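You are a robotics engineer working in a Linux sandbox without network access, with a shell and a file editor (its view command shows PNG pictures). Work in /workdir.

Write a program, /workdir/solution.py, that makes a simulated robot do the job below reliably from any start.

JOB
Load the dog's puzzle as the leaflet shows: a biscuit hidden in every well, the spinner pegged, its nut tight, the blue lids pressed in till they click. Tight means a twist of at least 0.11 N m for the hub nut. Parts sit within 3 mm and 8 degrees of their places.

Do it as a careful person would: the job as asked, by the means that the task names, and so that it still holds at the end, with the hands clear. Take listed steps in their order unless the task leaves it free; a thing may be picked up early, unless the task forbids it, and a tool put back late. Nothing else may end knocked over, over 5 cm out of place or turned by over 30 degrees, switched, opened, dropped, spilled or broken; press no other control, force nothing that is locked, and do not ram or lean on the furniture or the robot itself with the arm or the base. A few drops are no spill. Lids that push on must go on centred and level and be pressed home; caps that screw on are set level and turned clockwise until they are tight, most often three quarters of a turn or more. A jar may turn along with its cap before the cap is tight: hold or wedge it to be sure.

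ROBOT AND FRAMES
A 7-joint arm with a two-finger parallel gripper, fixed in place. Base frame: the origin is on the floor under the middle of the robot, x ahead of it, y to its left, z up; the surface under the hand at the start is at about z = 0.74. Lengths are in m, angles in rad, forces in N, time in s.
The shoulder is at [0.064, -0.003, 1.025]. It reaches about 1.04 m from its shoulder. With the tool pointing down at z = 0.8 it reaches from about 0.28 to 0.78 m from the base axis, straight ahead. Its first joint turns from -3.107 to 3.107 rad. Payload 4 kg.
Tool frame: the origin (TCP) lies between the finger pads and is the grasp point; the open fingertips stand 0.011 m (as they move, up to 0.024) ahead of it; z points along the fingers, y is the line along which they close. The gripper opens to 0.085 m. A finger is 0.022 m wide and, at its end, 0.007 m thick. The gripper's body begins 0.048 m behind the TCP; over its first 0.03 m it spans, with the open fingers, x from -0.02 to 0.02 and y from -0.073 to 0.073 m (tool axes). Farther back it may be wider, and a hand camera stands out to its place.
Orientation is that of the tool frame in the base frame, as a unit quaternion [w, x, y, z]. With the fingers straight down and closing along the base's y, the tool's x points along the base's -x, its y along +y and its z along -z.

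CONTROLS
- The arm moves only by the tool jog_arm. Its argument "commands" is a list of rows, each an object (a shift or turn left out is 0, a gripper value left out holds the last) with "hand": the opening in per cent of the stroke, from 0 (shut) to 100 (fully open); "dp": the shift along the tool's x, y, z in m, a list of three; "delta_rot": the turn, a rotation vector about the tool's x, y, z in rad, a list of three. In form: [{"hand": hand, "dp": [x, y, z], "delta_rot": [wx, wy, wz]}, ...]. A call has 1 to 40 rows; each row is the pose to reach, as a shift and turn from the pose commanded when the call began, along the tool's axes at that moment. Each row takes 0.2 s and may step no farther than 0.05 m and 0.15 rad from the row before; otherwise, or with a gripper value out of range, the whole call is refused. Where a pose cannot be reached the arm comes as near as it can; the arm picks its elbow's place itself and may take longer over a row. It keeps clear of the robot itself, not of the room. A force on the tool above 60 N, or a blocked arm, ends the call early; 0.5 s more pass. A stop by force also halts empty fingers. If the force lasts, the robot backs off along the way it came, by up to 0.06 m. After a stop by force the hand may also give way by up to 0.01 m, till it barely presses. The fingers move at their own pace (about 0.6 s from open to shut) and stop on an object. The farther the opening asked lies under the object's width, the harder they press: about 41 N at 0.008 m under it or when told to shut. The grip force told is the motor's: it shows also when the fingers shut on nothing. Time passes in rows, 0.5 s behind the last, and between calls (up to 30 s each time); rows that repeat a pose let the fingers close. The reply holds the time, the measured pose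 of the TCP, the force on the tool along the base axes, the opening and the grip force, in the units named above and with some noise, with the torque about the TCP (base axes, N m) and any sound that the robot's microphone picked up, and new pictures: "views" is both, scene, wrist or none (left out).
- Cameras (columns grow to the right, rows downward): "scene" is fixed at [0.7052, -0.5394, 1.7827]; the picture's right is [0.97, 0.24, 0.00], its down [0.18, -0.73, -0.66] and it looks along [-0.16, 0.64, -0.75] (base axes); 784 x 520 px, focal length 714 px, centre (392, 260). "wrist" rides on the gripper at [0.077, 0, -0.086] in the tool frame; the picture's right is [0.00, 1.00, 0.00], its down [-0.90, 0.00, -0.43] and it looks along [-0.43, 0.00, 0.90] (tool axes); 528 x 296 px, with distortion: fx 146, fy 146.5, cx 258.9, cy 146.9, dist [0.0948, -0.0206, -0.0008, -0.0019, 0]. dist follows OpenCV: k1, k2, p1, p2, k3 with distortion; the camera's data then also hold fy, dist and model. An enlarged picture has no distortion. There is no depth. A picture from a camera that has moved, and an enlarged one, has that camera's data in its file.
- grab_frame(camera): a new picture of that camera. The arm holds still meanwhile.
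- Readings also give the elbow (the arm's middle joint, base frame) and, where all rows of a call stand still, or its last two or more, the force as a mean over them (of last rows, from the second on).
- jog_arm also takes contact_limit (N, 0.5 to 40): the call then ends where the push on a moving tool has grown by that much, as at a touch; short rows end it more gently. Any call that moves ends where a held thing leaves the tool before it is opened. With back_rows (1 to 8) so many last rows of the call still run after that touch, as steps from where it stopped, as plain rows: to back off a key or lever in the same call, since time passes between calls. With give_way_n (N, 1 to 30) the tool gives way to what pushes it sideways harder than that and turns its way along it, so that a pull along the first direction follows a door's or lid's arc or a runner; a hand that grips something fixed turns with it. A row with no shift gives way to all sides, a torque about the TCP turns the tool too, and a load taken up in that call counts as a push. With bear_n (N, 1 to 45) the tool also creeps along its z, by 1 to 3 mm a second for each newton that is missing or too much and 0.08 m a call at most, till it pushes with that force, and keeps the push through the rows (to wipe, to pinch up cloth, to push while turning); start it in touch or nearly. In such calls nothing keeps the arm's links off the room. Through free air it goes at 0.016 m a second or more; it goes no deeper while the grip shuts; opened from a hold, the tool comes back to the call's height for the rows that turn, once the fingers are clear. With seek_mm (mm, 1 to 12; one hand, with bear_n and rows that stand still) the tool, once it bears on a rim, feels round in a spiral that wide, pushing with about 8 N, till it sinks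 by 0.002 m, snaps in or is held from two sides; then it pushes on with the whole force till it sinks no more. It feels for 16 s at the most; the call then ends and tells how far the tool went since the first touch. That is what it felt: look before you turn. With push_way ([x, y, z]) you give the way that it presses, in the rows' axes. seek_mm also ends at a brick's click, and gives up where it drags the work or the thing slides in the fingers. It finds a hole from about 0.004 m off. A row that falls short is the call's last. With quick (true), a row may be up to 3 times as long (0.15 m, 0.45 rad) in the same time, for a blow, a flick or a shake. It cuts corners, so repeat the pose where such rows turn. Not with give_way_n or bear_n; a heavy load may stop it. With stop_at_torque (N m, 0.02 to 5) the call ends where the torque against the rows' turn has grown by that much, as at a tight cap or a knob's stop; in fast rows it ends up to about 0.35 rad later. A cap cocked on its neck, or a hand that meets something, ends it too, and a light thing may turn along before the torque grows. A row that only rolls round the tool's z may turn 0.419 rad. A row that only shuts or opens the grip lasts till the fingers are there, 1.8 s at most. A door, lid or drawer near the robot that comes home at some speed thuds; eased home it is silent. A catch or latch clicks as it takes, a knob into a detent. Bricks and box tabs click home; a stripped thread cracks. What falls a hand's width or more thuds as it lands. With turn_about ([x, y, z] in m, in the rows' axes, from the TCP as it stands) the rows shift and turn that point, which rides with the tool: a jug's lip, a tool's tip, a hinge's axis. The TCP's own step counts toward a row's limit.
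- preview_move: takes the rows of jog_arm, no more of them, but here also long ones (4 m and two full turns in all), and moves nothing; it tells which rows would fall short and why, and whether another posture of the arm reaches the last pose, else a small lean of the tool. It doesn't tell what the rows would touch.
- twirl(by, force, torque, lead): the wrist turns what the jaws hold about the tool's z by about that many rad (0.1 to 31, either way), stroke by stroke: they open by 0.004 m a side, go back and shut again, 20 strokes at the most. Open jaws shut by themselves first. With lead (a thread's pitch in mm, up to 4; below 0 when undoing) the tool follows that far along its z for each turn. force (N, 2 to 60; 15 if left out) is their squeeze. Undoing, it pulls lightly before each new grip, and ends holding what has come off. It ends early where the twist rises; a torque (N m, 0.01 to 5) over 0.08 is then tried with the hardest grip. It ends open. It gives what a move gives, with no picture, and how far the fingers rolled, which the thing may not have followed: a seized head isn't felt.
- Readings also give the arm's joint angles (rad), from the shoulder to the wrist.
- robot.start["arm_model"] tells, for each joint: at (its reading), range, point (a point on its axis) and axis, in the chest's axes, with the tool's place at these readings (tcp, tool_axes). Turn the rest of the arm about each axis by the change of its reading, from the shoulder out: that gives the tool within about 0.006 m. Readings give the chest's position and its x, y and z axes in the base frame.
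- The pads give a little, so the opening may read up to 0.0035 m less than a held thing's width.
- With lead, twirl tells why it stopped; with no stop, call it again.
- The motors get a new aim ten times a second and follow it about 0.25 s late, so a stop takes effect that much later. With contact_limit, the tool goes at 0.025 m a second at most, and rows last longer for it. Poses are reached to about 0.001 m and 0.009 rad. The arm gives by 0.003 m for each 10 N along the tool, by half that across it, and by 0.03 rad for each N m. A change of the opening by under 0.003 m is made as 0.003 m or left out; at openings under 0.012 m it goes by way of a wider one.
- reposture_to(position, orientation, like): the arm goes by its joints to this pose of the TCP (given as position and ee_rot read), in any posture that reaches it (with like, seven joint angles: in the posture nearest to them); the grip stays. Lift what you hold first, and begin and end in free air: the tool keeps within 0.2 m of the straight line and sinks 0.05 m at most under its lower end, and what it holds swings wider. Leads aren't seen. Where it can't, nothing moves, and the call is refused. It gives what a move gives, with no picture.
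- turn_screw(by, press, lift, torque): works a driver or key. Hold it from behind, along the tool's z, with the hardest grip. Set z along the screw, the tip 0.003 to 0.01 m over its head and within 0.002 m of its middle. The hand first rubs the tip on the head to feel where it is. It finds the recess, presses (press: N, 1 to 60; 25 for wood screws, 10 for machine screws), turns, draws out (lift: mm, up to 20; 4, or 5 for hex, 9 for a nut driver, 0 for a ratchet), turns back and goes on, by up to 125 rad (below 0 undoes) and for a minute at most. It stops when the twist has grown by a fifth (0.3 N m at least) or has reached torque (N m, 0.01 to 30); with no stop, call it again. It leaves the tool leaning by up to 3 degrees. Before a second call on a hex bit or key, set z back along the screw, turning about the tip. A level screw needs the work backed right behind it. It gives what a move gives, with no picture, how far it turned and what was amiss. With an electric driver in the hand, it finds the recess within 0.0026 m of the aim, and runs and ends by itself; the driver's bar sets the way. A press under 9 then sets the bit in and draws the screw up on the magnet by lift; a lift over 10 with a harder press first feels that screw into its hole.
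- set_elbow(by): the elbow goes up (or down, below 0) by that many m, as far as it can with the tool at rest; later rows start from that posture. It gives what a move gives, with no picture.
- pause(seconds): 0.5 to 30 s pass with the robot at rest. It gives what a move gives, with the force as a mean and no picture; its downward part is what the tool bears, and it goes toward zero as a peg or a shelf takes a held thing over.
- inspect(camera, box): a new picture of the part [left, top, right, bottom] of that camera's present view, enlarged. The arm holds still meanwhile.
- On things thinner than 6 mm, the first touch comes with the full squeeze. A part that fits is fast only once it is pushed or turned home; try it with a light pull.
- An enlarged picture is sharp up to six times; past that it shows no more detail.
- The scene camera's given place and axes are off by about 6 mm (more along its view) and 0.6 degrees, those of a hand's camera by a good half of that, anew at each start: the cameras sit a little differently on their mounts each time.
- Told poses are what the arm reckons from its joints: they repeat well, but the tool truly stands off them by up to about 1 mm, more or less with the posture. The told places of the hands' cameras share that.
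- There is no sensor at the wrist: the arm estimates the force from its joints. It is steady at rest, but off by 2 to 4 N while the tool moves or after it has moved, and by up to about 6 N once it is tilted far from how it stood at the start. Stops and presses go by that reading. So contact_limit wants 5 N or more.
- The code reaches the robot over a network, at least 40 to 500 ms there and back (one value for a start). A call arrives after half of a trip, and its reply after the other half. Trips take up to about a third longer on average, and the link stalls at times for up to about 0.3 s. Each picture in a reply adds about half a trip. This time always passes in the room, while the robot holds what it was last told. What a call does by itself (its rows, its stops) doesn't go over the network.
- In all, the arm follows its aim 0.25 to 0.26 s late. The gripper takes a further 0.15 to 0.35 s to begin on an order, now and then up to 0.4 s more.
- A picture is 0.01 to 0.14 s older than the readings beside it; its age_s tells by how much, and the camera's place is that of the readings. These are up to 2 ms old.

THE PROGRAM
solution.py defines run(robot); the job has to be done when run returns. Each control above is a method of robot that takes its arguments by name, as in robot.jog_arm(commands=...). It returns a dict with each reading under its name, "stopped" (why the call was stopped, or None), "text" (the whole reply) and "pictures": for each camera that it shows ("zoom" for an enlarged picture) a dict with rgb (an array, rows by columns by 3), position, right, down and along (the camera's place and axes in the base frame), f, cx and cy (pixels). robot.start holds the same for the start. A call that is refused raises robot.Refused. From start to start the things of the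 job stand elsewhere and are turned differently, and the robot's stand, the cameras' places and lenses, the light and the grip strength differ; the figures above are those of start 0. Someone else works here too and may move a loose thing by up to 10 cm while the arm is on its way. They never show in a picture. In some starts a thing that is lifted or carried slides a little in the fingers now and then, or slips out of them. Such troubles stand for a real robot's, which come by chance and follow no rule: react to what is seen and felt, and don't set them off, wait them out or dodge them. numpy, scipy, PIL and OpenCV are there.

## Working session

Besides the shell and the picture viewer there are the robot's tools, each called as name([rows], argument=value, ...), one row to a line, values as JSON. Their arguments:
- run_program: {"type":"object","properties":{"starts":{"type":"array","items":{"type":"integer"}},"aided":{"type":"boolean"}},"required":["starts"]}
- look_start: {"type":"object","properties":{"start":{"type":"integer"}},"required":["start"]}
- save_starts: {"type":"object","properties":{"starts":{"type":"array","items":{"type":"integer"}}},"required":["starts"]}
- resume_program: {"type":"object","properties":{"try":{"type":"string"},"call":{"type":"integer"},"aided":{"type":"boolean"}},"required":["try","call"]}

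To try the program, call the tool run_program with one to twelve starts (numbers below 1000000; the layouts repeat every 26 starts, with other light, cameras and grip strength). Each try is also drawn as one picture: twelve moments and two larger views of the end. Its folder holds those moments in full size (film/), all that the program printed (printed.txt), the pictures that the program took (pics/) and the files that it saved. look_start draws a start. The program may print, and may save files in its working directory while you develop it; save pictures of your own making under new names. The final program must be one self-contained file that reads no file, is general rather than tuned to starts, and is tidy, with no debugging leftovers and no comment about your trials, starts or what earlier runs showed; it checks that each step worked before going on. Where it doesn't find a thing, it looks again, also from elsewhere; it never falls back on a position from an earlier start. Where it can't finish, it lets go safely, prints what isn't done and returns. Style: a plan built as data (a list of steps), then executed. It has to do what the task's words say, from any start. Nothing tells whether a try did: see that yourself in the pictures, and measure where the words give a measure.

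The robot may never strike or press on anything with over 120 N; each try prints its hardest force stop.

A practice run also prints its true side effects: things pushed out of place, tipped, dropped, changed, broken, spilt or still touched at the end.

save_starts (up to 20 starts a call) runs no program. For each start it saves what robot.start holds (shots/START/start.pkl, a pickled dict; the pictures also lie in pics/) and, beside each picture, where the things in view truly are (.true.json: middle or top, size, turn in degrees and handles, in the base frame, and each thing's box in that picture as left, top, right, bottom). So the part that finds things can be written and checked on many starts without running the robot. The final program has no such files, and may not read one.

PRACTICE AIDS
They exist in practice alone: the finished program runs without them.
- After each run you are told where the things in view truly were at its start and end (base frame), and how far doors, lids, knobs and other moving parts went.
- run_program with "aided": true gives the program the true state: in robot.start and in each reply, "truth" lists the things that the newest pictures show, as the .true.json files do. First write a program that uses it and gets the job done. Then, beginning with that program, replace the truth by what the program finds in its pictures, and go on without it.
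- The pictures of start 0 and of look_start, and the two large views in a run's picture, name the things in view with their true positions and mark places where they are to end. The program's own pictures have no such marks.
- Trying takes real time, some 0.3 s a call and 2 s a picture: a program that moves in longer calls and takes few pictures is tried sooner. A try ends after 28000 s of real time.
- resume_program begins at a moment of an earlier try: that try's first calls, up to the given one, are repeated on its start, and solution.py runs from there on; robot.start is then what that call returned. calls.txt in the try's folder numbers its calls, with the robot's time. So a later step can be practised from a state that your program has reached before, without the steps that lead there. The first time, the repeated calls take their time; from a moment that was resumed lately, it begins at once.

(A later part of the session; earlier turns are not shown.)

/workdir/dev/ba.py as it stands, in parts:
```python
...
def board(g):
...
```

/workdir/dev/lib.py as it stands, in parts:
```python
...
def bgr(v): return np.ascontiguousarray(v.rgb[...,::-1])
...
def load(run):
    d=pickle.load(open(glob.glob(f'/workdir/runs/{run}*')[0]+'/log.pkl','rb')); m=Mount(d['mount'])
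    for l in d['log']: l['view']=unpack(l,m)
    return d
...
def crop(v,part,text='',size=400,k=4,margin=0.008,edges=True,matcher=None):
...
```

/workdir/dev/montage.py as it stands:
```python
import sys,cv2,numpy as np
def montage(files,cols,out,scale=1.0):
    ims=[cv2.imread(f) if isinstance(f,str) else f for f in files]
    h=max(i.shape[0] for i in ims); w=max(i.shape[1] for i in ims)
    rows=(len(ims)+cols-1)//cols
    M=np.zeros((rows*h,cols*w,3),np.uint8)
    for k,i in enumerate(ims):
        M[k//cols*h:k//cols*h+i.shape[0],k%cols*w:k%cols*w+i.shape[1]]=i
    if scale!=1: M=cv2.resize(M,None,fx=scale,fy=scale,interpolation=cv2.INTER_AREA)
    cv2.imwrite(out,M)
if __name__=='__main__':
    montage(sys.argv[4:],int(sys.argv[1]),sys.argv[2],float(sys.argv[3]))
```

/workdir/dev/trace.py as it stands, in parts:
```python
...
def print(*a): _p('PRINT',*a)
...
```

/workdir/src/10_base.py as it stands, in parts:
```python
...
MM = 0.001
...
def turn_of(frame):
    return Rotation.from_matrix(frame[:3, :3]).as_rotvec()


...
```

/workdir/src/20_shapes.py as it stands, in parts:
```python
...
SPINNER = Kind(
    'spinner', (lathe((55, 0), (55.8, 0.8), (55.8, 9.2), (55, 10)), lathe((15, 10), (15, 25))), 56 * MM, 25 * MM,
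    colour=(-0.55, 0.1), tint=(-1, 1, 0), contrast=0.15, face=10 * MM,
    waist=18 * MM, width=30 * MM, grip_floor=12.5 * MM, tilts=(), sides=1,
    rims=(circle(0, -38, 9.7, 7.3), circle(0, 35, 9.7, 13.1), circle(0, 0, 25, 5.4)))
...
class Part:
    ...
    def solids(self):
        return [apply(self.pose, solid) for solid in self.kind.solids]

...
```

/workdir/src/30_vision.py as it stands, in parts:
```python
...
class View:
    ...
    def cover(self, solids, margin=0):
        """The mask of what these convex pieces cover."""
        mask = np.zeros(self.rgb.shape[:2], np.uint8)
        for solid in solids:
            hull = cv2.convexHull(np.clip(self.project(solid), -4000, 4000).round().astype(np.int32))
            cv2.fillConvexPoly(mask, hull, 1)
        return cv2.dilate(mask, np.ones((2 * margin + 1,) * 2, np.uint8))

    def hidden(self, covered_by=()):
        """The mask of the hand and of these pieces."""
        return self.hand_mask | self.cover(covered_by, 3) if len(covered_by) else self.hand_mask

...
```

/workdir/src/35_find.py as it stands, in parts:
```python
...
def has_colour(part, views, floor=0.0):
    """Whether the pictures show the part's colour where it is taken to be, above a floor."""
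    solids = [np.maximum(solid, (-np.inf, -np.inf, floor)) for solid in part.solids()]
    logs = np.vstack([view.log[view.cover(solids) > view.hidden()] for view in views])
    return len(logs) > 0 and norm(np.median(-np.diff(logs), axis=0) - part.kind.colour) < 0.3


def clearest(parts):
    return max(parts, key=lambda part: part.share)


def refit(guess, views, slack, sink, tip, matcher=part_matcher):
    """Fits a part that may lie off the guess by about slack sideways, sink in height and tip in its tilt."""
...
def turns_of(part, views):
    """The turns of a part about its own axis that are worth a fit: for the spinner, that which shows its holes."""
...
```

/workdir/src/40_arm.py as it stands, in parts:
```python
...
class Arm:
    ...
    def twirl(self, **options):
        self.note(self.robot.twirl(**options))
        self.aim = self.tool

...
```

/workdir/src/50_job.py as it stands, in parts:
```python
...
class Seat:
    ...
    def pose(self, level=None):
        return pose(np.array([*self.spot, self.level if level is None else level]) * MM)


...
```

View /workdir/tmp/m.png

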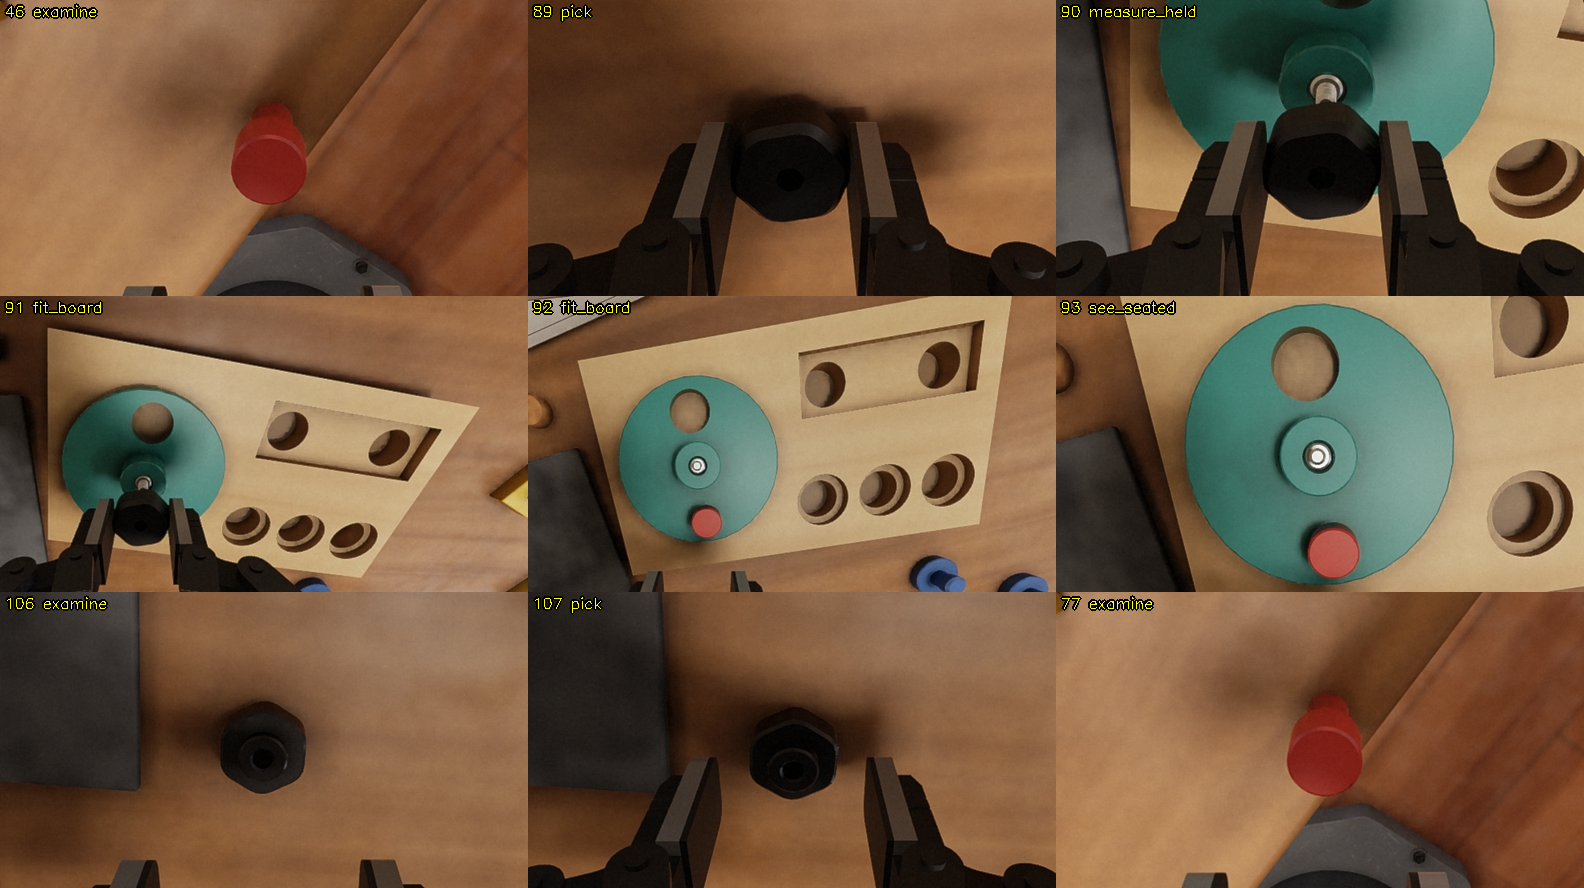

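```bash
cd /workdir && for r in runs/01[3-6]*; do [ -f $r/trace.txt ] && { echo $r; sed -n '/set_in nut/,/see_seated/p' $r/trace.txt | grep -E "peck|twirl|bear|measure_held ->" | cut -c1-230 | head -8; }; done
```

```text
runs/013_start15
runs/014_start15
runs/015_start15
    measure_held -> True
    peck [0. 0.] True [-72.6   0.8  33. ] [-0.   0.1 60. ] F [ 2.2 -0.5  0.8]
  ! 207 twirl {'by': 12, 'force': 20, 'torque': 0.18, 'lead': 1.0} F [1.6, -2.0, 2.2] gap 0.0447 [-72.9   1.4  29.8] [  0.1  -0.5 -87. ] fingers rolled: 12.008 | strokes: 5
  ! 208 twirl {'by': 12, 'force': 20, 'torque': 0.18, 'lead': 1.0} F [2.4, -0.1, 1.5] gap 0.0447 [-72.8   1.3  29.1] [ -0.1  -0.2 -54.9] fingers rolled: 12.008 | strokes: 5
  ! 209 twirl {'by': 12, 'force': 20, 'torque': 0.18, 'lead': 1.0} F [2.2, -0.5, 0.8] gap 0.0447 [-72.6   1.   27.9] [  0.2  -0.6 -22.4] fingers rolled: 12.008 | strokes: 5
  ! 210 twirl {'by': 12, 'force': 20, 'torque': 0.18, 'lead': 1.0} F [1.9, -0.9, 1.4] gap 0.0447 [-72.4   1.   27.8] [ -0.7  -0.7 -39.1] fingers rolled: 4.224 | strokes: 4 | stopped: the twist at the wrist rose to the torque asked
runs/016_start0
    measure_held -> False [ 0.4  0.2 25.3] [ -0.3   1.7 -15.4] 0.77 true-est [-0.4  0.4 -0.7] tilt 0
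    measure_held -> True [ 0.5  0.2 25.2] [ -0.3   1.7 -15.7] 0.77 true-est [-1.3  0.5 -0.1] tilt 2
      peck [0. 0.] [-71.9   0.2  31.9] [  0.3   0.1 -90.2] F [-0.5 -4.1  0.4]
    ! 199 twirl {'by': 12, 'force': 20, 'torque': 0.18, 'lead': 1.0} F [0.1, -2.2, 1.0] gap 0.0428  fingers rolled: 12.008 | strokes: 5
    ! 200 twirl {'by': 12, 'force': 20, 'torque': 0.18, 'lead': 1.0} F [-0.8, -1.2, 1.2] gap 0.044  fingers rolled: 12.008 | strokes: 5
    ! 201 twirl {'by': 12, 'force': 20, 'torque': 0.18, 'lead': 1.0} F [0.9, -1.9, 1.4] gap 0.044  fingers rolled: 12.008 | strokes: 5
    ! 202 twirl {'by': 12, 'force': 20, 'torque': 0.18, 'lead': 1.0} F [-1.2, -0.8, 1.0] gap 0.044  fingers rolled: 1.1 | strokes: 3 | stopped: the twist at the wrist rose to the torque asked for
runs/016_start10
runs/016_start3
    measure_held -> False [ 0.4  0.2 28.4] [ 1.7  3.1 48.8] 0.86 true-est [-0.8 -0.6 -0.3] tilt 0
    measure_held -> True [ 0.4  0.2 28.4] [ 1.7  3.1 48.4] 0.82 true-est [ 0.5  0.1 -0.3] tilt 3
      peck [0. 0.] [-71.7   1.   35.3] [  0.1  -0.2 170.3] F [-1.7  1.2  5.2]
      peck [-0.37  0.34] [-72.4  -0.1  32.4] [  0.3  -0.2 170.3] F [0.7 0.3 2. ]
    ! 211 twirl {'by': 12, 'force': 20, 'torque': 0.18, 'lead': 1.0} F [-0.4, 0.4, -0.6] gap 0.0443  fingers rolled: 12.008 | strokes: 5
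    ! 212 twirl {'by': 12, 'force': 20, 'torque': 0.18, 'lead': 1.0} F [-0.3, 2.9, 0.0] gap 0.0443  fingers rolled: 12.008 | strokes: 5
    ! 213 twirl {'by': 12, 'force': 20, 'torque': 0.18, 'lead': 1.0} F [-0.6, 0.8, -1.1] gap 0.0443  fingers rolled: 12.008 | strokes: 5
    ! 214 twirl {'by': 12, 'force': 20, 'torque': 0.18, 'lead': 1.0} F [-1.0, 0.1, -0.8] gap 0.0443  fingers rolled: 1.204 | strokes: 3 | stopped: the twist at the wrist rose to the torque asked for
runs/016_start5
    measure_held -> True [ 0.3  0.1 28.6] [  0.2   0.2 -11.2] 0.71 true-est [-0.2  0.  -0. ] tilt 0
      peck [0. 0.] [-72.3  -0.1  30.4] [ -0.    0.  110.2] F [ 2.8 -0.1  1.5]
    ! 282 twirl {'by': 12, 'force': 20, 'torque': 0.18, 'lead': 1.0} F [2.7, 2.5, -0.5] gap 0.0  fingers rolled: 3.491 | strokes: 2 | stopped: the grip shut on nothing
```

```bash
cd /workdir && grep -n "PRINT" runs/016_start0/trace.txt | cut -c1-200; grep -n "" runs/016_start0/trace.txt | sed -n '/place slider/,$p' | grep -v -E ":\s+#" | cut -c1-200 | head -50
```

```text
95:PRINT peg the spinner: the peg is not where it was seen
192:PRINT put a biscuit into track well 2: the arm stopped on its way: the held thing left the tool; the commanded pose is now the measured one
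283:PRINT cover track well 1 with a slider: no grip brings the slider to its seat
342:PRINT cover track well 1 with a slider: no grip brings the slider to its seat
401:PRINT cover track well 1 with a slider: no grip brings the slider to its seat
460:PRINT cover track well 1 with a slider: no grip brings the slider to its seat
520:PRINT cover track well 1 with a slider: no grip brings the slider to its seat
579:PRINT cover track well 1 with a slider: no grip brings the slider to its seat
591:PRINT cover track well 1 with a slider: the slider has slipped out of the fingers
664:PRINT cover track well 1 with a slider: no grip brings the slider to its seat
666:PRINT Not done: cover track well 1 with a slider; cover track well 2 with a slider; put a biscuit into lid well 1; put a biscuit into lid well 2; put a biscuit into lid well 3; press blue lid 1 in
226:place slider@(25.5, 40) t=635 call=275
227:  choose -> <slider [649.8 147.3 739.5] [ 0.  0. 77.] 0.73>
228:  pick <slider [649.8 147.3 739.5] [ 0.  0. 77.] 0.73> [498.6 375.3 768.1] [ -0.   -0.  139.7] t=635 call=275
230:    adopt <slider [649.4 147.2 739.5] [  0.   -0.  -12.6] 0.98> true-est [-0.4  0.8 -0. ] tilt 0
232:    adopt <slider [649.5 147.3 740.1] [  0.   -0.  -12.5] 0.95> true-est [-0.5  0.7 -0.6] tilt 0
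233:    lower True off [-0.1  0.4  0.3] [ 0.  -0.1 -0. ] part 
235:  held [-0.1  0.1 39.1] [-0.1  0.2 32.6] gap 0.0176 lean 0.0
236:  set_down t=657 call=287
238:      slide [-0.3 -0.1 -0.9] [ 0.1 -0.2  0.1] 0.9
239:    measure_held -> True [-0.1  0.1 39.2] [-0.1  0.2 32.5] 0.93 true-est [-0.5  1.3 -0.1] tilt 0
240:    lower True off [ 0.1  0.3 -0.7] [-0.1 -0.  -0. ] part [-48.8 138.2 -34.1] [  -0.3    0.1 -142.2]
241:  choose -> <slider [491.6 252.4 739.9] [0. 0. 0.] 1.00>
242:  pick <slider [491.6 252.4 739.9] [0. 0. 0.] 1.00> [498.6 375.3 768.1] [ -0.   -0.  139.7] t=672 call=294
244:    adopt <slider [491.7 252.6 739.3] [-0.  -0.  -2.7] 0.92> true-est [-0.7  0.4  1.2] tilt 0
246:    adopt <slider [491.9 252.7 740.1] [-0.  -0.  -2.7] 0.91> true-est [-0.9  0.3  0.4] tilt 0
247:    lower True off [0.1 0.1 0.1] [-0.1 -0.  -0. ] part 
249:  held [-0.6  0.1 39.3] [ 0.   0.  32.6] gap 0.0176 lean 0.0
250:  set_down t=692 call=305
252:      slide [-0.1 -0.  -0.4] [ 0.1 -0.1 -0.1] 0.89
253:    measure_held -> True [-0.6  0.  39.3] [ 0.   0.  32.8] 0.87 true-est [-0.5  1.  -0.2] tilt 0
254:    lower True off [ 0.6 -0.2 -1. ] [-0.1 -0.  -0. ] part [-48.8 137.2 -34. ] [  -0.1    0.1 -142.4]
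255:  choose -> <slider [492.3 253.1 740. ] [0. 0. 0.] 1.00>
256:  pick <slider [492.3 253.1 740. ] [0. 0. 0.] 1.00> [498.6 375.3 768.1] [ -0.   -0.  139.7] t=706 call=312
258:    adopt <slider [492.4 253.1 739.4] [-0.  -0.  -2.5] 0.88> true-est [-0.4  0.9  1.1] tilt 0
260:    adopt <slider [492.6 253.2 740.1] [ 0.  -0.  -2.6] 0.89> true-est [-0.6  0.8  0.4] tilt 0
261:    lower True off [ 0.1 -0.2 -0. ] [-0.1 -0.  -0. ] part 
263:  held [-0.6  0.1 39.2] [-0.  -0.  32.8] gap 0.0176 lean 0.0
264:  set_down t=726 call=323
266:      slide [-0.3 -0.1 -0.9] [ 0.1 -0.2 -0.1] 0.85
267:    measure_held -> True [-0.6  0.  39.2] [-0.  -0.  32.9] 0.84 true-est [-0.9  0.3 -0.8] tilt 0
268:    lower True off [ 0.4 -0.3 -1.4] [-0.1 -0.  -0. ] part [-48.7 137.4 -33.6] [  -0.1    0.2 -142.6]
269:  choose -> <slider [492.1 253.1 740.4] [0. 0. 0.] 1.00>
270:  pick <slider [492.1 253.1 740.4] [0. 0. 0.] 1.00> [498.6 375.3 768.1] [ -0.   -0.  139.7] t=740 call=330
272:    adopt <slider [492.2 253.3 739.3] [-0.  -0.  -2.8] 0.92> true-est [-0.2  0.7  1.2] tilt 0
274:    adopt <slider [492.4 253.4 740.1] [ 0.  -0.  -2.8] 0.89> true-est [-0.4  0.6  0.4] tilt 0
275:    lower True off [ 0.1 -0.1  0.2] [-0.1 -0.  -0. ] part 
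277:  held [-0.5  0.1 39.2] [-0.  -0.  32.9] gap 0.0176 lean 0.0
278:  set_down t=760 call=341
280:      slide [-0.3 -0.1 -0.8] [ 0.1 -0.1  0. ] 0.89
281:    measure_held -> True [-0.5  0.1 39.2] [-0. -0. 33.] 0.91 true-est [-0.2  1.1 -0.1] tilt 0
282:    lower True off [ 0.4 -0.3 -1.3] [-0.1 -0.  -0. ] part [-48.7 137.4 -33.7] [  -0.1    0.1 -142.6]
283:PRINT cover track well 1 with a slider: no grip brings the slider to its seat
284:recover t=774 call=348
285:place slider@(25.5, 40) t=774 call=348
286:  choose -> <slider [492.1 253.1 740.3] [0. 0. 0.] 1.00>
287:  pick <slider [492.1 253.1 740.3] [0. 0. 0.] 1.00> [498.6 375.3 768.1] [ -0.   -0.  139.7] t=774 call=348
289:    adopt <slider [492.1 253.1 739.3] [ 0.  -0.  -2.9] 0.90> true-est [-0.1  0.9  1.2] tilt 0
291:    adopt <slider [492.3 253.2 740.1] [ 0.  -0.  -2.8] 0.91> true-est [-0.3  0.8  0.4] tilt 0
292:    lower True off [-0.2  0.8 -0.1] [-0.1 -0.  -0. ] part 
294:  held [-0.   0.1 39.3] [-0.  -0.  32.9] gap 0.0176 lean 0.0
```

```bash
cd /workdir && sed -n '88,104p;183,226p;583,606p' runs/016_start0/trace.txt | cut -c1-220; cd dev; python - <<'E'
exec(open('lib.py').read())
d=load('016_start0')
l=[l for l in d['log'] if l['call']>=287][0]
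for n,p in l['loose']: print(n,(inv(l['board'])@p)[:3,3]*1000)
for n,p in l['seated']: print('seated',n,p[:3,3]*1000)
E
```

```text
  see_seated -> <spinner [-71.9   0.3   0.5] [ 0.4 -0.   0.1] 0.90> true-est [-1.2  0.6 -0. ] tilt 0
line_up spinner@(-72, 0) t=192 call=127
place peg@(-72, -38) t=192 call=127
  choose -> <peg [491.  253.3 739.7] [ 0. -0.  0.] 0.83>
  pick <peg [491.  253.3 739.7] [ 0. -0.  0.] 0.83> [623.9 372.6 759.6] [  0.   -0.  139.8] t=192 call=127
    #40 examine
    rejected <peg [491.6 252.8 741.1] [ 0. -0. -0.] 1.00> colour False true-est [-1.5  0.2 -1.6] tilt 0
PRINT peg the spinner: the peg is not where it was seen
recover t=195 call=130
place peg@(-72, -38) t=195 call=130
    search_near <peg [491.  253.3 739.7] [ 0. -0.  0.] 0.83> t=195 call=130
      #41 search_near
      #42 search_near
        #43 shares [0.978]
      fit_board [-0.5 -0.2  0. ] [-0.  -0.  -0.1]
        <peg [491.2 253.5 783.4] [  21.8 -178.7    0. ] 0.99>
  choose -> <peg [491.2 253.5 783.4] [  21.8 -178.7    0. ] 0.99>
    #65 examine
    adopt <biscuit [174.9 429.  738.4] [ 0. -0. -0.] 0.80> true-est [-0.9  0.   1.1] tilt 0
    #66 pick
    adopt <biscuit [175.2 429.4 740.3] [ 0. -0.  0.] 0.87> true-est [-1.2 -0.4 -0.8] tilt 0
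    lower True off [-0.8  0.3  0.3] [-0.2  0.  -0. ] part 
    #67 pick
  held [ 0.4  0.2 27.1] [-0.  -0.1 70.1] gap 0.024 lean 0.0
  set_in biscuit@(104.5, 40) t=569 call=242
    ! 243 reposture_to {} F [2.5, -6.5, -1.8] gap 0.0188 [159.1  68.5  52.8] [  -0.     0.8 -155.7] stopped: the held thing left the tool; the commanded pose is now the measured one
PRINT put a biscuit into track well 2: the arm stopped on its way: the held thing left the tool; the commanded pose is now the measured one
recover t=570 call=243
place biscuit@(104.5, 40) t=570 call=243
      #68 shares [0.99]
    fit_board [-0.4 -0.2  0. ] [-0.  0. -0.]
    #69 see_seated
  see_seated -> None 
    search_near <biscuit [378.4 440.1 826.9] [ -0.5   0.2 -16. ] 0.95> t=573 call=247
      #70 search_near
      #71 search_near
        #72 shares [0.984]
      fit_board [0.7 0.3 0. ] [-0. -0. -0.]
        <biscuit [492.  378.1 795.9] [-107.1   33.5  107.7] 0.97>
        <biscuit [380.6 642.5 746.3] [34.9  0.4  7.6] 0.82>
        <biscuit [375.1 405.9 744.9] [-13.3   1.5  -6.8] 0.65>
  choose -> <biscuit [412.6 284.8 738.5] [0. 0. 0.] 0.63>
  pick <biscuit [412.6 284.8 738.5] [0. 0. 0.] 0.63> [439.  426.4 775.1] [ -0.   -0.  139.7] t=588 call=255
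    #73 examine
    adopt <biscuit [412.8 283.9 741.1] [0. 0. 0.] 0.91> true-est [-0.8  0.1 -1.6] tilt 0
    #74 pick
    adopt <biscuit [412.6 283.8 740.3] [ 0. -0.  0.] 0.86> true-est [-0.6  0.2 -0.8] tilt 0
    lower True off [0.5 0.  0.4] [-0.3 -0.2  0.2] part 
    #75 pick
  held [ 0.2  0.2 27.2] [-0.1  0.  39.9] gap 0.0236 lean 0.0
  set_in biscuit@(104.5, 40) t=622 call=266
      #76 measure_held
      slide [-0.1 -0.1 -0.2] [-0.1  0.1  0. ] 0.96
    measure_held -> True [ 0.2  0.2 27.2] [-0.1  0.  39.9] 0.91 true-est [-1.   0.3 -0.3] tilt 0
      #77 shares [0.972]
    fit_board [-0.1  0.1 -0. ] [-0. -0.  0.]
    lower True off [ 0.1  0.3 -0.2] [0.1 0.1 0. ] part [104.3  39.9  -0.8] [   0.1   -0.2 -130. ]
  set_in -> True
    #78 see_seated
  see_seated -> <biscuit [105.5  38.8 -24.3] [0.3 0.2 0. ] 0.90> true-est [-1.4 -0.  -1.2] tilt 0
place slider@(25.5, 40) t=635 call=275
  pick <slider [494.  253.9 740.4] [0. 0. 0.] 1.00> [498.6 375.3 768.1] [ -0.   -0.  139.7] t=1481 call=713
    #176 examine
    adopt <slider [493.9 254.1 739.3] [-0.  -0.  79.1] 0.77> true-est [-0.9  0.9  1.2] tilt 0
    #177 pick
    adopt <slider [494.1 254.1 740.1] [-0.  -0.  78.9] 0.83> true-est [-1.1  0.9  0.4] tilt 0
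    lower True off [ 0.  -0.   0.1] [ 0.1  0.  -0. ] part 
    #178 pick
    ! 724 jog_arm {} F [-1.7, -3.1, -0.8] gap 0.0096 [-50.1 135.6  17.5] [ -0.    0.1 -60.6] stopped in row 7: the held thing left the tool; the commanded pose is now the measured one
PRINT cover track well 1 with a slider: the slider has slipped out of the fingers
recover t=1500 call=724
place slider@(25.5, 40) t=1503 call=726
      #179 shares [0.99]
    fit_board [ 0.  -0.5  0. ] [-0. -0. -0.]
    #180 see_seated
  see_seated -> None 
    search_near <slider [494.3 253.5 791.6] [-0.1 -0.  79.1] 0.82> t=1505 call=730
      #181 search_near
      #182 search_near
        #183 shares [0.976]
      fit_board [-0.3 -0.5  0. ] [-0. -0. -0.]
        <slider [489.7 253.6 740. ] [ -0.   -0.  -14.4] 0.99>
  choose -> <slider [489.7 253.6 740. ] [ -0.   -0.  -14.4] 0.99>
  pick <slider [489.7 253.6 740. ] [ -0.   -0.  -14.4] 0.99> [498.8 375.7 768.1] [ -0.   -0.  139.7] t=1522 call=738
    #184 examine
slider [140.9148 125.3803 -34.1189]
blue lid [-280.1299  269.9476  -33.4799]
blue lid [194.0569 202.636  -33.7855]
blue lid [ 55.6993 226.0188 -34.137 ]
biscuit [194.5726  23.9912 -32.7975]
biscuit [32.3546 42.1057 21.8346]
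biscuit [288.3062 -87.3936 -27.7511]
biscuit [139.4185  96.608  -29.1444]
seated biscuit [-106.9475   -0.43    -16.5603]
seated biscuit [-37.1247   0.2099 -16.5695]
seated spinner [-71.944    0.2771   0.4612]
seated peg [-72.1737 -37.4916 -15.3951]
seated nut [-72.2632   0.3823  27.8472]
seated biscuit [ 24.1734  38.1175 -24.7182]
seated biscuit [105.4549  38.7629 -24.3451]
```

```bash
cd /workdir && cp solution.py /tmp/solution_016.py && cat > solution.py <<'E'
import numpy as np, cv2
def show(r,tag):
    ts=r.get('truth') or []
    ts=ts['things'] if isinstance(ts,dict) else ts
    print(tag,r['position'],r['force'],r['finger_gap'],[{k:t[k] for k in t if k in('centre','tilt')} for t in ts if t['name']=='hub nut'],r['text'].split('\n')[-1][:100] if tag.startswith('tw') else '')
def look(robot,tag,ims):
    r=robot.inspect(camera='wrist',box=[180,110,340,200]); show(r,tag); ims.append(np.asarray(r['pictures']['zoom']['rgb'])[...,::-1])
def run(robot):
    ims=[]
    show(robot.start,'start'); look(robot,'l0',ims)
    for k in range(5):
        r=robot.twirl(by=1.7,force=20,torque=0.18,lead=1.0); show(r,'tw'); look(robot,'l',ims)
    cv2.imwrite('m.png',np.vstack([np.hstack(ims[:3]),np.hstack(ims[3:])]))
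E
```

```text
(no output)
```

resume_program(try="016_start5", call=281, aided=true)

```text
start 5: the program crashed; ended at 570 s after 1 calls; force stops 0; side effects: puzzle nut is still touched; picture: runs/017_start5/film.png
truly, at the start (base frame, m): dog puzzle board middle [0.512, 0.332, 0.774], turned -51.0 degrees; dog biscuit middle [0.352, 0.233, 0.747], turned -154.0 degrees; dog biscuit middle [0.438, 0.521, 0.747], turned 114.0 degrees; dog biscuit middle [0.169, 0.366, 0.747], turned 105.0 degrees; dog biscuit middle [0.237, 0.382, 0.753], turned -177.0 degrees; dog biscuit middle [0.222, 0.507, 0.747], turned -154.0 degrees; dog biscuit middle [0.391, 0.619, 0.747], turned 11.0 degrees; dog biscuit middle [0.445, 0.651, 0.747], turned -100.0 degrees; spinner lid middle [0.838, 0.197, 0.752], turned 125.0 degrees; lock peg middle [0.615, -0.123, 0.761], turned -104.0 degrees; square slider middle [0.697, 0.132, 0.755], turned 110.0 degrees; square slider middle [0.674, -0.025, 0.755], turned 111.0 degrees; hub nut middle [0.778, 0.071, 0.748], turned 151.0 degrees; pop lid middle [0.381, 0.127, 0.755], turned 178.0 degrees; pop lid middle [0.52, 0.056, 0.755], turned 134.0 degrees; pop lid middle [0.49, 0.145, 0.755], turned -179.0 degrees
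truly, at the end (base frame, m): dog puzzle board middle [0.512, 0.332, 0.774], turned -51.0 degrees; dog biscuit middle [0.438, 0.521, 0.747], turned 114.0 degrees; dog biscuit middle [0.169, 0.366, 0.747], turned 105.0 degrees; dog biscuit middle [0.222, 0.507, 0.747], turned -154.0 degrees; dog biscuit middle [0.391, 0.619, 0.747], turned 11.0 degrees; dog biscuit middle [0.445, 0.651, 0.747], turned -100.0 degrees; spinner lid middle [0.467, 0.388, 0.787], turned -51.0 degrees; lock peg middle [0.438, 0.365, 0.779], turned -36.0 degrees; square slider middle [0.697, 0.132, 0.755], turned 110.0 degrees; square slider middle [0.674, -0.025, 0.755], turned 111.0 degrees; hub nut middle [0.467, 0.389, 0.816], turned 62.0 degrees; pop lid middle [0.381, 0.127, 0.755], turned 178.0 degrees; pop lid middle [0.52, 0.056, 0.755], turned 134.0 degrees; pop lid middle [0.49, 0.145, 0.755], turned -179.0 degrees; serving slate middle [0.304, 0.445, 0.743], turned -45.0 degrees; leaflet middle [0.684, 0.49, 0.873], turned -40.0 degrees
start [0.4662, 0.3883, 0.8329] [2.8, -0.1, 1.5] 0.0288 [{'centre': [0.467, 0.389, 0.816], 'tilt': 1}] 
Traceback (most recent call last):
  File "solution.py", line 10, in run
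    show(robot.start,'start'); look(robot,'l0',ims)
                               ~~~~^^^^^^^^^^^^^^^^
  File "solution.py", line 7, in look
    r=robot.inspect(camera='wrist',box=[180,110,340,200]); show(r,tag); ims.append(np.asarray(r['pictures']['zoom']['rgb'])[...,::-1])
                                                           ~~~~^^^^^^^
  File "solution.py", line 5, in show
    print(tag,r['position'],r['force'],r['finger_gap'],[{k:t[k] for k in t if k in('centre','tilt')} for t in ts if t['name']=='hub nut'],r['text'].split('\n')[-1][:100] if tag.startswith('tw') else '')
              ~^^^^^^^^^^^^
KeyError: 'position'
```

```bash
cd /workdir && sed -i "s/print(tag,r\['position'\],r\['force'\],r\['finger_gap'\]/print(tag,r.get('position'),r.get('force'),r.get('finger_gap')/" solution.py
```

```text
(no output)
```

resume_program(try="016_start5", call=281, aided=true)

```text
start 5: the program ran to its end; ended at 622 s after 11 calls; force stops 0; side effects: none; picture: runs/018_start5/film.png
truly, at the start (base frame, m): dog puzzle board middle [0.512, 0.332, 0.774], turned -51.0 degrees; dog biscuit middle [0.352, 0.233, 0.747], turned -154.0 degrees; dog biscuit middle [0.438, 0.521, 0.747], turned 114.0 degrees; dog biscuit middle [0.169, 0.366, 0.747], turned 105.0 degrees; dog biscuit middle [0.237, 0.382, 0.753], turned -177.0 degrees; dog biscuit middle [0.222, 0.507, 0.747], turned -154.0 degrees; dog biscuit middle [0.391, 0.619, 0.747], turned 11.0 degrees; dog biscuit middle [0.445, 0.651, 0.747], turned -100.0 degrees; spinner lid middle [0.838, 0.197, 0.752], turned 125.0 degrees; lock peg middle [0.615, -0.123, 0.761], turned -104.0 degrees; square slider middle [0.697, 0.132, 0.755], turned 110.0 degrees; square slider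 middle [0.674, -0.025, 0.755], turned 111.0 degrees; hub nut middle [0.778, 0.071, 0.748], turned 151.0 degrees; pop lid middle [0.381, 0.127, 0.755], turned 178.0 degrees; pop lid middle [0.52, 0.056, 0.755], turned 134.0 degrees; pop lid middle [0.49, 0.145, 0.755], turned -179.0 degrees
truly, at the end (base frame, m): dog puzzle board middle [0.511, 0.332, 0.774], turned -51.0 degrees; dog biscuit middle [0.438, 0.521, 0.747], turned 114.0 degrees; dog biscuit middle [0.169, 0.366, 0.747], turned 105.0 degrees; dog biscuit middle [0.222, 0.507, 0.747], turned -154.0 degrees; dog biscuit middle [0.391, 0.619, 0.747], turned 11.0 degrees; dog biscuit middle [0.445, 0.651, 0.747], turned -100.0 degrees; spinner lid middle [0.466, 0.388, 0.787], turned -51.0 degrees; lock peg middle [0.436, 0.364, 0.779], turned -37.0 degrees; square slider middle [0.697, 0.132, 0.755], turned 110.0 degrees; square slider middle [0.674, -0.025, 0.755], turned 111.0 degrees; hub nut middle [0.457, 0.363, 0.798], turned 117.0 degrees; pop lid middle [0.381, 0.127, 0.755], turned 178.0 degrees; pop lid middle [0.52, 0.056, 0.755], turned 134.0 degrees; pop lid middle [0.49, 0.145, 0.755], turned -179.0 degrees; serving slate middle [0.304, 0.445, 0.743], turned -45.0 degrees; leaflet middle [0.684, 0.49, 0.873], turned -40.0 degrees
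start [0.4662, 0.3883, 0.8329] [2.8, -0.1, 1.5] 0.0288 [{'centre': [0.467, 0.389, 0.816], 'tilt': 1}] 
l0 None None None [{'centre': [0.467, 0.389, 0.816], 'tilt': 1}] 
tw [0.4652, 0.3872, 0.8335] [2.6, 1.1, -1.3] 0.0442 [{'centre': [0.466, 0.384, 0.816], 'tilt': 15}] strokes: 2
l None None None [{'centre': [0.466, 0.384, 0.816], 'tilt': 15}] 
tw [0.4655, 0.3868, 0.8326] [3.5, 3.1, -1.0] 0.0442 [{'centre': [0.464, 0.384, 0.816], 'tilt': 12}] strokes: 2
l None None None [{'centre': [0.464, 0.384, 0.816], 'tilt': 12}] 
tw [0.4656, 0.3871, 0.8299] [2.4, 1.6, -0.2] 0.0058 [{'centre': [0.459, 0.361, 0.799], 'tilt': 90}] stopped: the grip shut on nothing
l None None None [{'centre': [0.459, 0.361, 0.799], 'tilt': 90}] 
tw [0.4655, 0.3876, 0.8323] [1.9, -0.8, 0.2] 0.0 [{'centre': [0.457, 0.363, 0.798], 'tilt': 90}] stopped: the grip shut on nothing
l None None None [{'centre': [0.457, 0.363, 0.798], 'tilt': 90}] 
tw [0.4658, 0.3878, 0.8323] [2.3, -0.6, -0.7] 0.0 [{'centre': [0.457, 0.363, 0.798], 'tilt': 90}] stopped: the jaws are shut, and hold nothing
l None None None [{'centre': [0.457, 0.363, 0.798], 'tilt': 90}]
```

View /workdir/runs/018_start5/m.png

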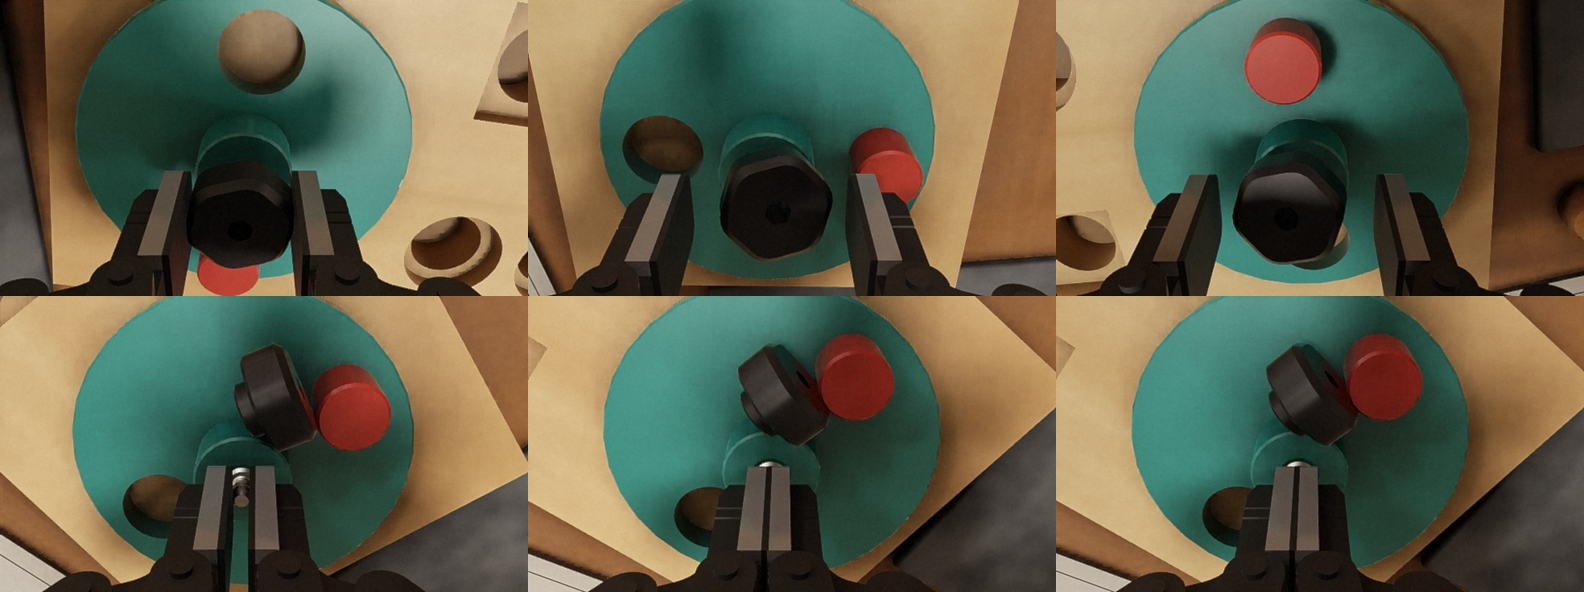

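```bash
cd /workdir && cat > solution.py <<'E'
import numpy as np, cv2
def show(r,tag):
    ts=r.get('truth') or []
    ts=ts['things'] if isinstance(ts,dict) else ts
    print(tag,r.get('position'),r.get('force'),r.get('torque'),r.get('finger_gap'),r.get('gripper_force'),r['joint angles'][6] if 'joint angles' in r else '',[(t['centre'],t['tilt']) for t in ts if t['name']=='hub nut'],r.get('stopped'))
def look(robot,tag,ims):
    r=robot.inspect(camera='wrist',box=[180,110,340,200]); ims.append(np.asarray(r['pictures']['zoom']['rgb'])[...,::-1])
def run(robot):
    ims=[]
    show(robot.start,'start'); look(robot,'l0',ims)
    show(robot.jog_arm(commands=[{}]*3,views='wrist'),'still')
    show(robot.jog_arm(commands=[{}]*3,bear_n=8,views='wrist'),'bear'); look(robot,'l0',ims)
    for k in range(4):
        show(robot.jog_arm(commands=[{'delta_rot':[0,0,0.2*j]} for j in (1,2,3,3,3)],bear_n=8,views='wrist'),'turn')
    look(robot,'l0',ims)
    for k in range(5):
        show(robot.jog_arm(commands=[{'dp':[0,0,-0.001]}]*3,views='wrist'),'pull')
    look(robot,'l0',ims)
    cv2.imwrite('m.png',np.vstack([np.hstack(ims[:2]),np.hstack(ims[2:])]))
E
```

```text
(no output)
```

resume_program(try="016_start5", call=281, aided=true)

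```text
start 5: the program ran to its end; ended at 594 s after 15 calls; force stops 0; side effects: puzzle nut is still touched; picture: runs/019_start5/film.png
truly, at the start (base frame, m): dog puzzle board middle [0.512, 0.332, 0.774], turned -51.0 degrees; dog biscuit middle [0.352, 0.233, 0.747], turned -154.0 degrees; dog biscuit middle [0.438, 0.521, 0.747], turned 114.0 degrees; dog biscuit middle [0.169, 0.366, 0.747], turned 105.0 degrees; dog biscuit middle [0.237, 0.382, 0.753], turned -177.0 degrees; dog biscuit middle [0.222, 0.507, 0.747], turned -154.0 degrees; dog biscuit middle [0.391, 0.619, 0.747], turned 11.0 degrees; dog biscuit middle [0.445, 0.651, 0.747], turned -100.0 degrees; spinner lid middle [0.838, 0.197, 0.752], turned 125.0 degrees; lock peg middle [0.615, -0.123, 0.761], turned -104.0 degrees; square slider middle [0.697, 0.132, 0.755], turned 110.0 degrees; square slider middle [0.674, -0.025, 0.755], turned 111.0 degrees; hub nut middle [0.778, 0.071, 0.748], turned 151.0 degrees; pop lid middle [0.381, 0.127, 0.755], turned 178.0 degrees; pop lid middle [0.52, 0.056, 0.755], turned 134.0 degrees; pop lid middle [0.49, 0.145, 0.755], turned -179.0 degrees
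truly, at the end (base frame, m): dog puzzle board middle [0.512, 0.332, 0.774], turned -51.0 degrees; dog biscuit middle [0.438, 0.521, 0.747], turned 114.0 degrees; dog biscuit middle [0.169, 0.366, 0.747], turned 105.0 degrees; dog biscuit middle [0.222, 0.507, 0.747], turned -154.0 degrees; dog biscuit middle [0.445, 0.651, 0.747], turned -100.0 degrees; spinner lid middle [0.467, 0.388, 0.787], turned -51.0 degrees; lock peg middle [0.438, 0.365, 0.779], turned -36.0 degrees; square slider middle [0.697, 0.132, 0.755], turned 110.0 degrees; square slider middle [0.674, -0.025, 0.755], turned 111.0 degrees; hub nut middle [0.467, 0.389, 0.814], turned -75.0 degrees; pop lid middle [0.381, 0.127, 0.755], turned 178.0 degrees; pop lid middle [0.52, 0.056, 0.755], turned 134.0 degrees; pop lid middle [0.49, 0.145, 0.755], turned -179.0 degrees; serving slate middle [0.304, 0.445, 0.743], turned -45.0 degrees; leaflet middle [0.684, 0.49, 0.873], turned -40.0 degrees
start [0.4662, 0.3883, 0.8329] [2.8, -0.1, 1.5] [0.0, 0.48, 0.01] 0.0288 32.1 0.051 [([0.467, 0.389, 0.816], 1)] None
still [0.4663, 0.3884, 0.8331] [2.8, -0.1, 1.5] [0.01, 0.47, 0.01] 0.0288 32.5 0.051 [([0.467, 0.389, 0.816], 1)] None
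bear [0.4669, 0.3884, 0.8308] [2.1, 0.2, 5.1] [-0.26, 0.55, -0.07] 0.0288 32.6 0.052 [([0.467, 0.389, 0.814], 0)] None
turn [0.4667, 0.3887, 0.8307] [1.1, -0.6, 7.8] [-0.19, 0.5, 0.09] 0.0288 32.5 -0.447 [([0.467, 0.389, 0.814], 0)] None
turn [0.4668, 0.3889, 0.8306] [0.1, 1.7, 7.2] [-0.26, 0.08, 0.0] 0.0288 32.2 -0.958 [([0.467, 0.389, 0.814], 0)] None
turn [0.4668, 0.389, 0.8305] [-0.6, 1.5, 7.1] [-0.3, 0.16, -0.01] 0.0288 32.6 -1.464 [([0.467, 0.389, 0.814], 0)] None
turn [0.4671, 0.389, 0.8303] [0.0, 2.2, 7.1] [-0.4, 0.18, -0.1] 0.0288 32.4 -1.974 [([0.467, 0.389, 0.814], 0)] None
pull [0.4671, 0.389, 0.8303] [-0.2, 2.0, 7.1] [-0.36, 0.18, -0.09] 0.0288 32.4 -1.972 [([0.467, 0.389, 0.814], 0)] None
pull [0.4671, 0.389, 0.8303] [0.2, 2.4, 5.6] [-0.35, 0.16, -0.09] 0.0288 32.3 -1.972 [([0.467, 0.389, 0.814], 0)] None
pull [0.4671, 0.389, 0.8303] [0.7, 2.8, 4.0] [-0.33, 0.16, -0.09] 0.0288 32.7 -1.972 [([0.467, 0.389, 0.814], 0)] None
pull [0.4671, 0.389, 0.8303] [1.1, 3.3, 2.3] [-0.34, 0.15, -0.09] 0.0288 32.6 -1.972 [([0.467, 0.389, 0.814], 0)] None
pull [0.4671, 0.389, 0.8303] [1.7, 4.3, 0.9] [-0.32, 0.15, -0.09] 0.0288 32.4 -1.972 [([0.467, 0.389, 0.814], 0)] None
```

```bash
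cd /workdir/dev && python - <<'E'
exec(open('lib.py').read())
d=load('016_start10')
l=d['log'][39]; v=l['view']; board=l['board']
floor=board[2,3]-0.5*MM
home=Part(SPINNER,board@pose((-0.072,0,0)))
m=partial(part_matcher,floor=floor)
f=clearest(refit(t,[v],2*MM,2*MM,0.02,m) for t in turns_of(home,[v]))
print(f.share,(inv(board)@f.pose)[:3,3]*1000,np.degrees(turn_of(inv(board)@f.pose)),has_colour(f,[v],floor))
logs=v.log[v.cover(f.solids())>v.hidden()]; print(np.median(-np.diff(logs),axis=0),SPINNER.colour)
ims=[crop(v,f,'39',500,3,matcher=m)]+[cv2.resize(bgr(d['log'][i]['view']),(892,500)) for i in (40,)]
cv2.imwrite('/workdir/tmp/m.png',np.hstack(ims))
E
grep -h -E "bear_n|snap" /workdir/runs/015_start15/trace.txt /workdir/runs/016_start3/trace.txt | tail -32 | cut -c1-150
```

```text
0.9647058823529412 [-71.396    0.3244   0.0773] [-0.2303 -0.3141  0.3122] False
[-0.2395  0.1206] (-0.55, 0.1)
    ! 458 jog_arm {'bear_n': 45} F [-10.9, -8.5, 38.6] gap 0.0168  
    ! 459 jog_arm {'bear_n': 45} F [-12.3, -9.6, 43.7] gap 0.0168  
    ! 475 jog_arm {'bear_n': 15} F [-6.0, -4.1, 12.7] gap 0.0172  
    ! 476 jog_arm {'bear_n': 25} F [-5.3, -3.7, 16.6] gap 0.0172  
    ! 477 jog_arm {'bear_n': 35} F [-5.3, -4.0, 23.7] gap 0.0168  
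    ! 478 jog_arm {'bear_n': 45} F [-11.0, -8.3, 39.3] gap 0.0168  
    ! 479 jog_arm {'bear_n': 45} F [-12.7, -9.5, 43.3] gap 0.0168  
    ! 495 jog_arm {'bear_n': 15} F [-6.2, -5.1, 11.7] gap 0.0172  
    ! 496 jog_arm {'bear_n': 25} F [-6.5, -4.4, 15.6] gap 0.0172  
    ! 497 jog_arm {'bear_n': 35} F [-5.7, -7.7, 24.4] gap 0.0168  
    ! 498 jog_arm {'bear_n': 45} F [-11.8, -12.2, 39.2] gap 0.0168  
    ! 499 jog_arm {'bear_n': 45} F [-13.1, -13.2, 43.3] gap 0.0168  
    ! 515 jog_arm {'bear_n': 15} F [-4.6, -4.0, 13.5] gap 0.0172  
    ! 516 jog_arm {'bear_n': 25} F [-5.7, -4.8, 16.8] gap 0.0172  
    ! 517 jog_arm {'bear_n': 35} F [-7.4, -6.0, 24.1] gap 0.0172  
    ! 518 jog_arm {'bear_n': 45} F [-11.6, -9.3, 38.5] gap 0.0172  
    ! 519 jog_arm {'bear_n': 45} F [-13.4, -10.6, 43.8] gap 0.0168  
    ! 535 jog_arm {'bear_n': 15} F [-5.1, -4.2, 13.0] gap 0.0172  
    ! 536 jog_arm {'bear_n': 25} F [-2.8, -3.8, 18.5] gap 0.0172  
    ! 537 jog_arm {'bear_n': 35} F [-5.3, -4.1, 24.4] gap 0.0168  
    ! 538 jog_arm {'bear_n': 45} F [-10.6, -8.0, 38.2] gap 0.0168  
    ! 539 jog_arm {'bear_n': 45} F [-12.3, -9.3, 43.3] gap 0.0168  
    ! 555 jog_arm {'bear_n': 15} F [-4.8, -3.3, 11.8] gap 0.0172  
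    ! 556 jog_arm {'bear_n': 25} F [-4.2, -4.6, 16.3] gap 0.0172  
    ! 557 jog_arm {'bear_n': 35} F [-4.3, -3.5, 24.4] gap 0.0172  
    ! 558 jog_arm {'bear_n': 45} F [-9.5, -7.2, 38.1] gap 0.0172  
    ! 559 jog_arm {'bear_n': 45} F [-11.2, -8.5, 43.3] gap 0.0172  
    ! 575 jog_arm {'bear_n': 15} F [-4.8, -2.0, 12.7] gap 0.0172  
    ! 576 jog_arm {'bear_n': 25} F [-4.0, -1.6, 16.6] gap 0.0172  
    ! 577 jog_arm {'bear_n': 35} F [-5.5, -3.8, 26.3] gap 0.0168  
    ! 578 jog_arm {'bear_n': 45} F [-11.3, -7.0, 40.0] gap 0.0168  
    ! 579 jog_arm {'bear_n': 45} F [-12.1, -8.7, 43.9] gap 0.0168  
```

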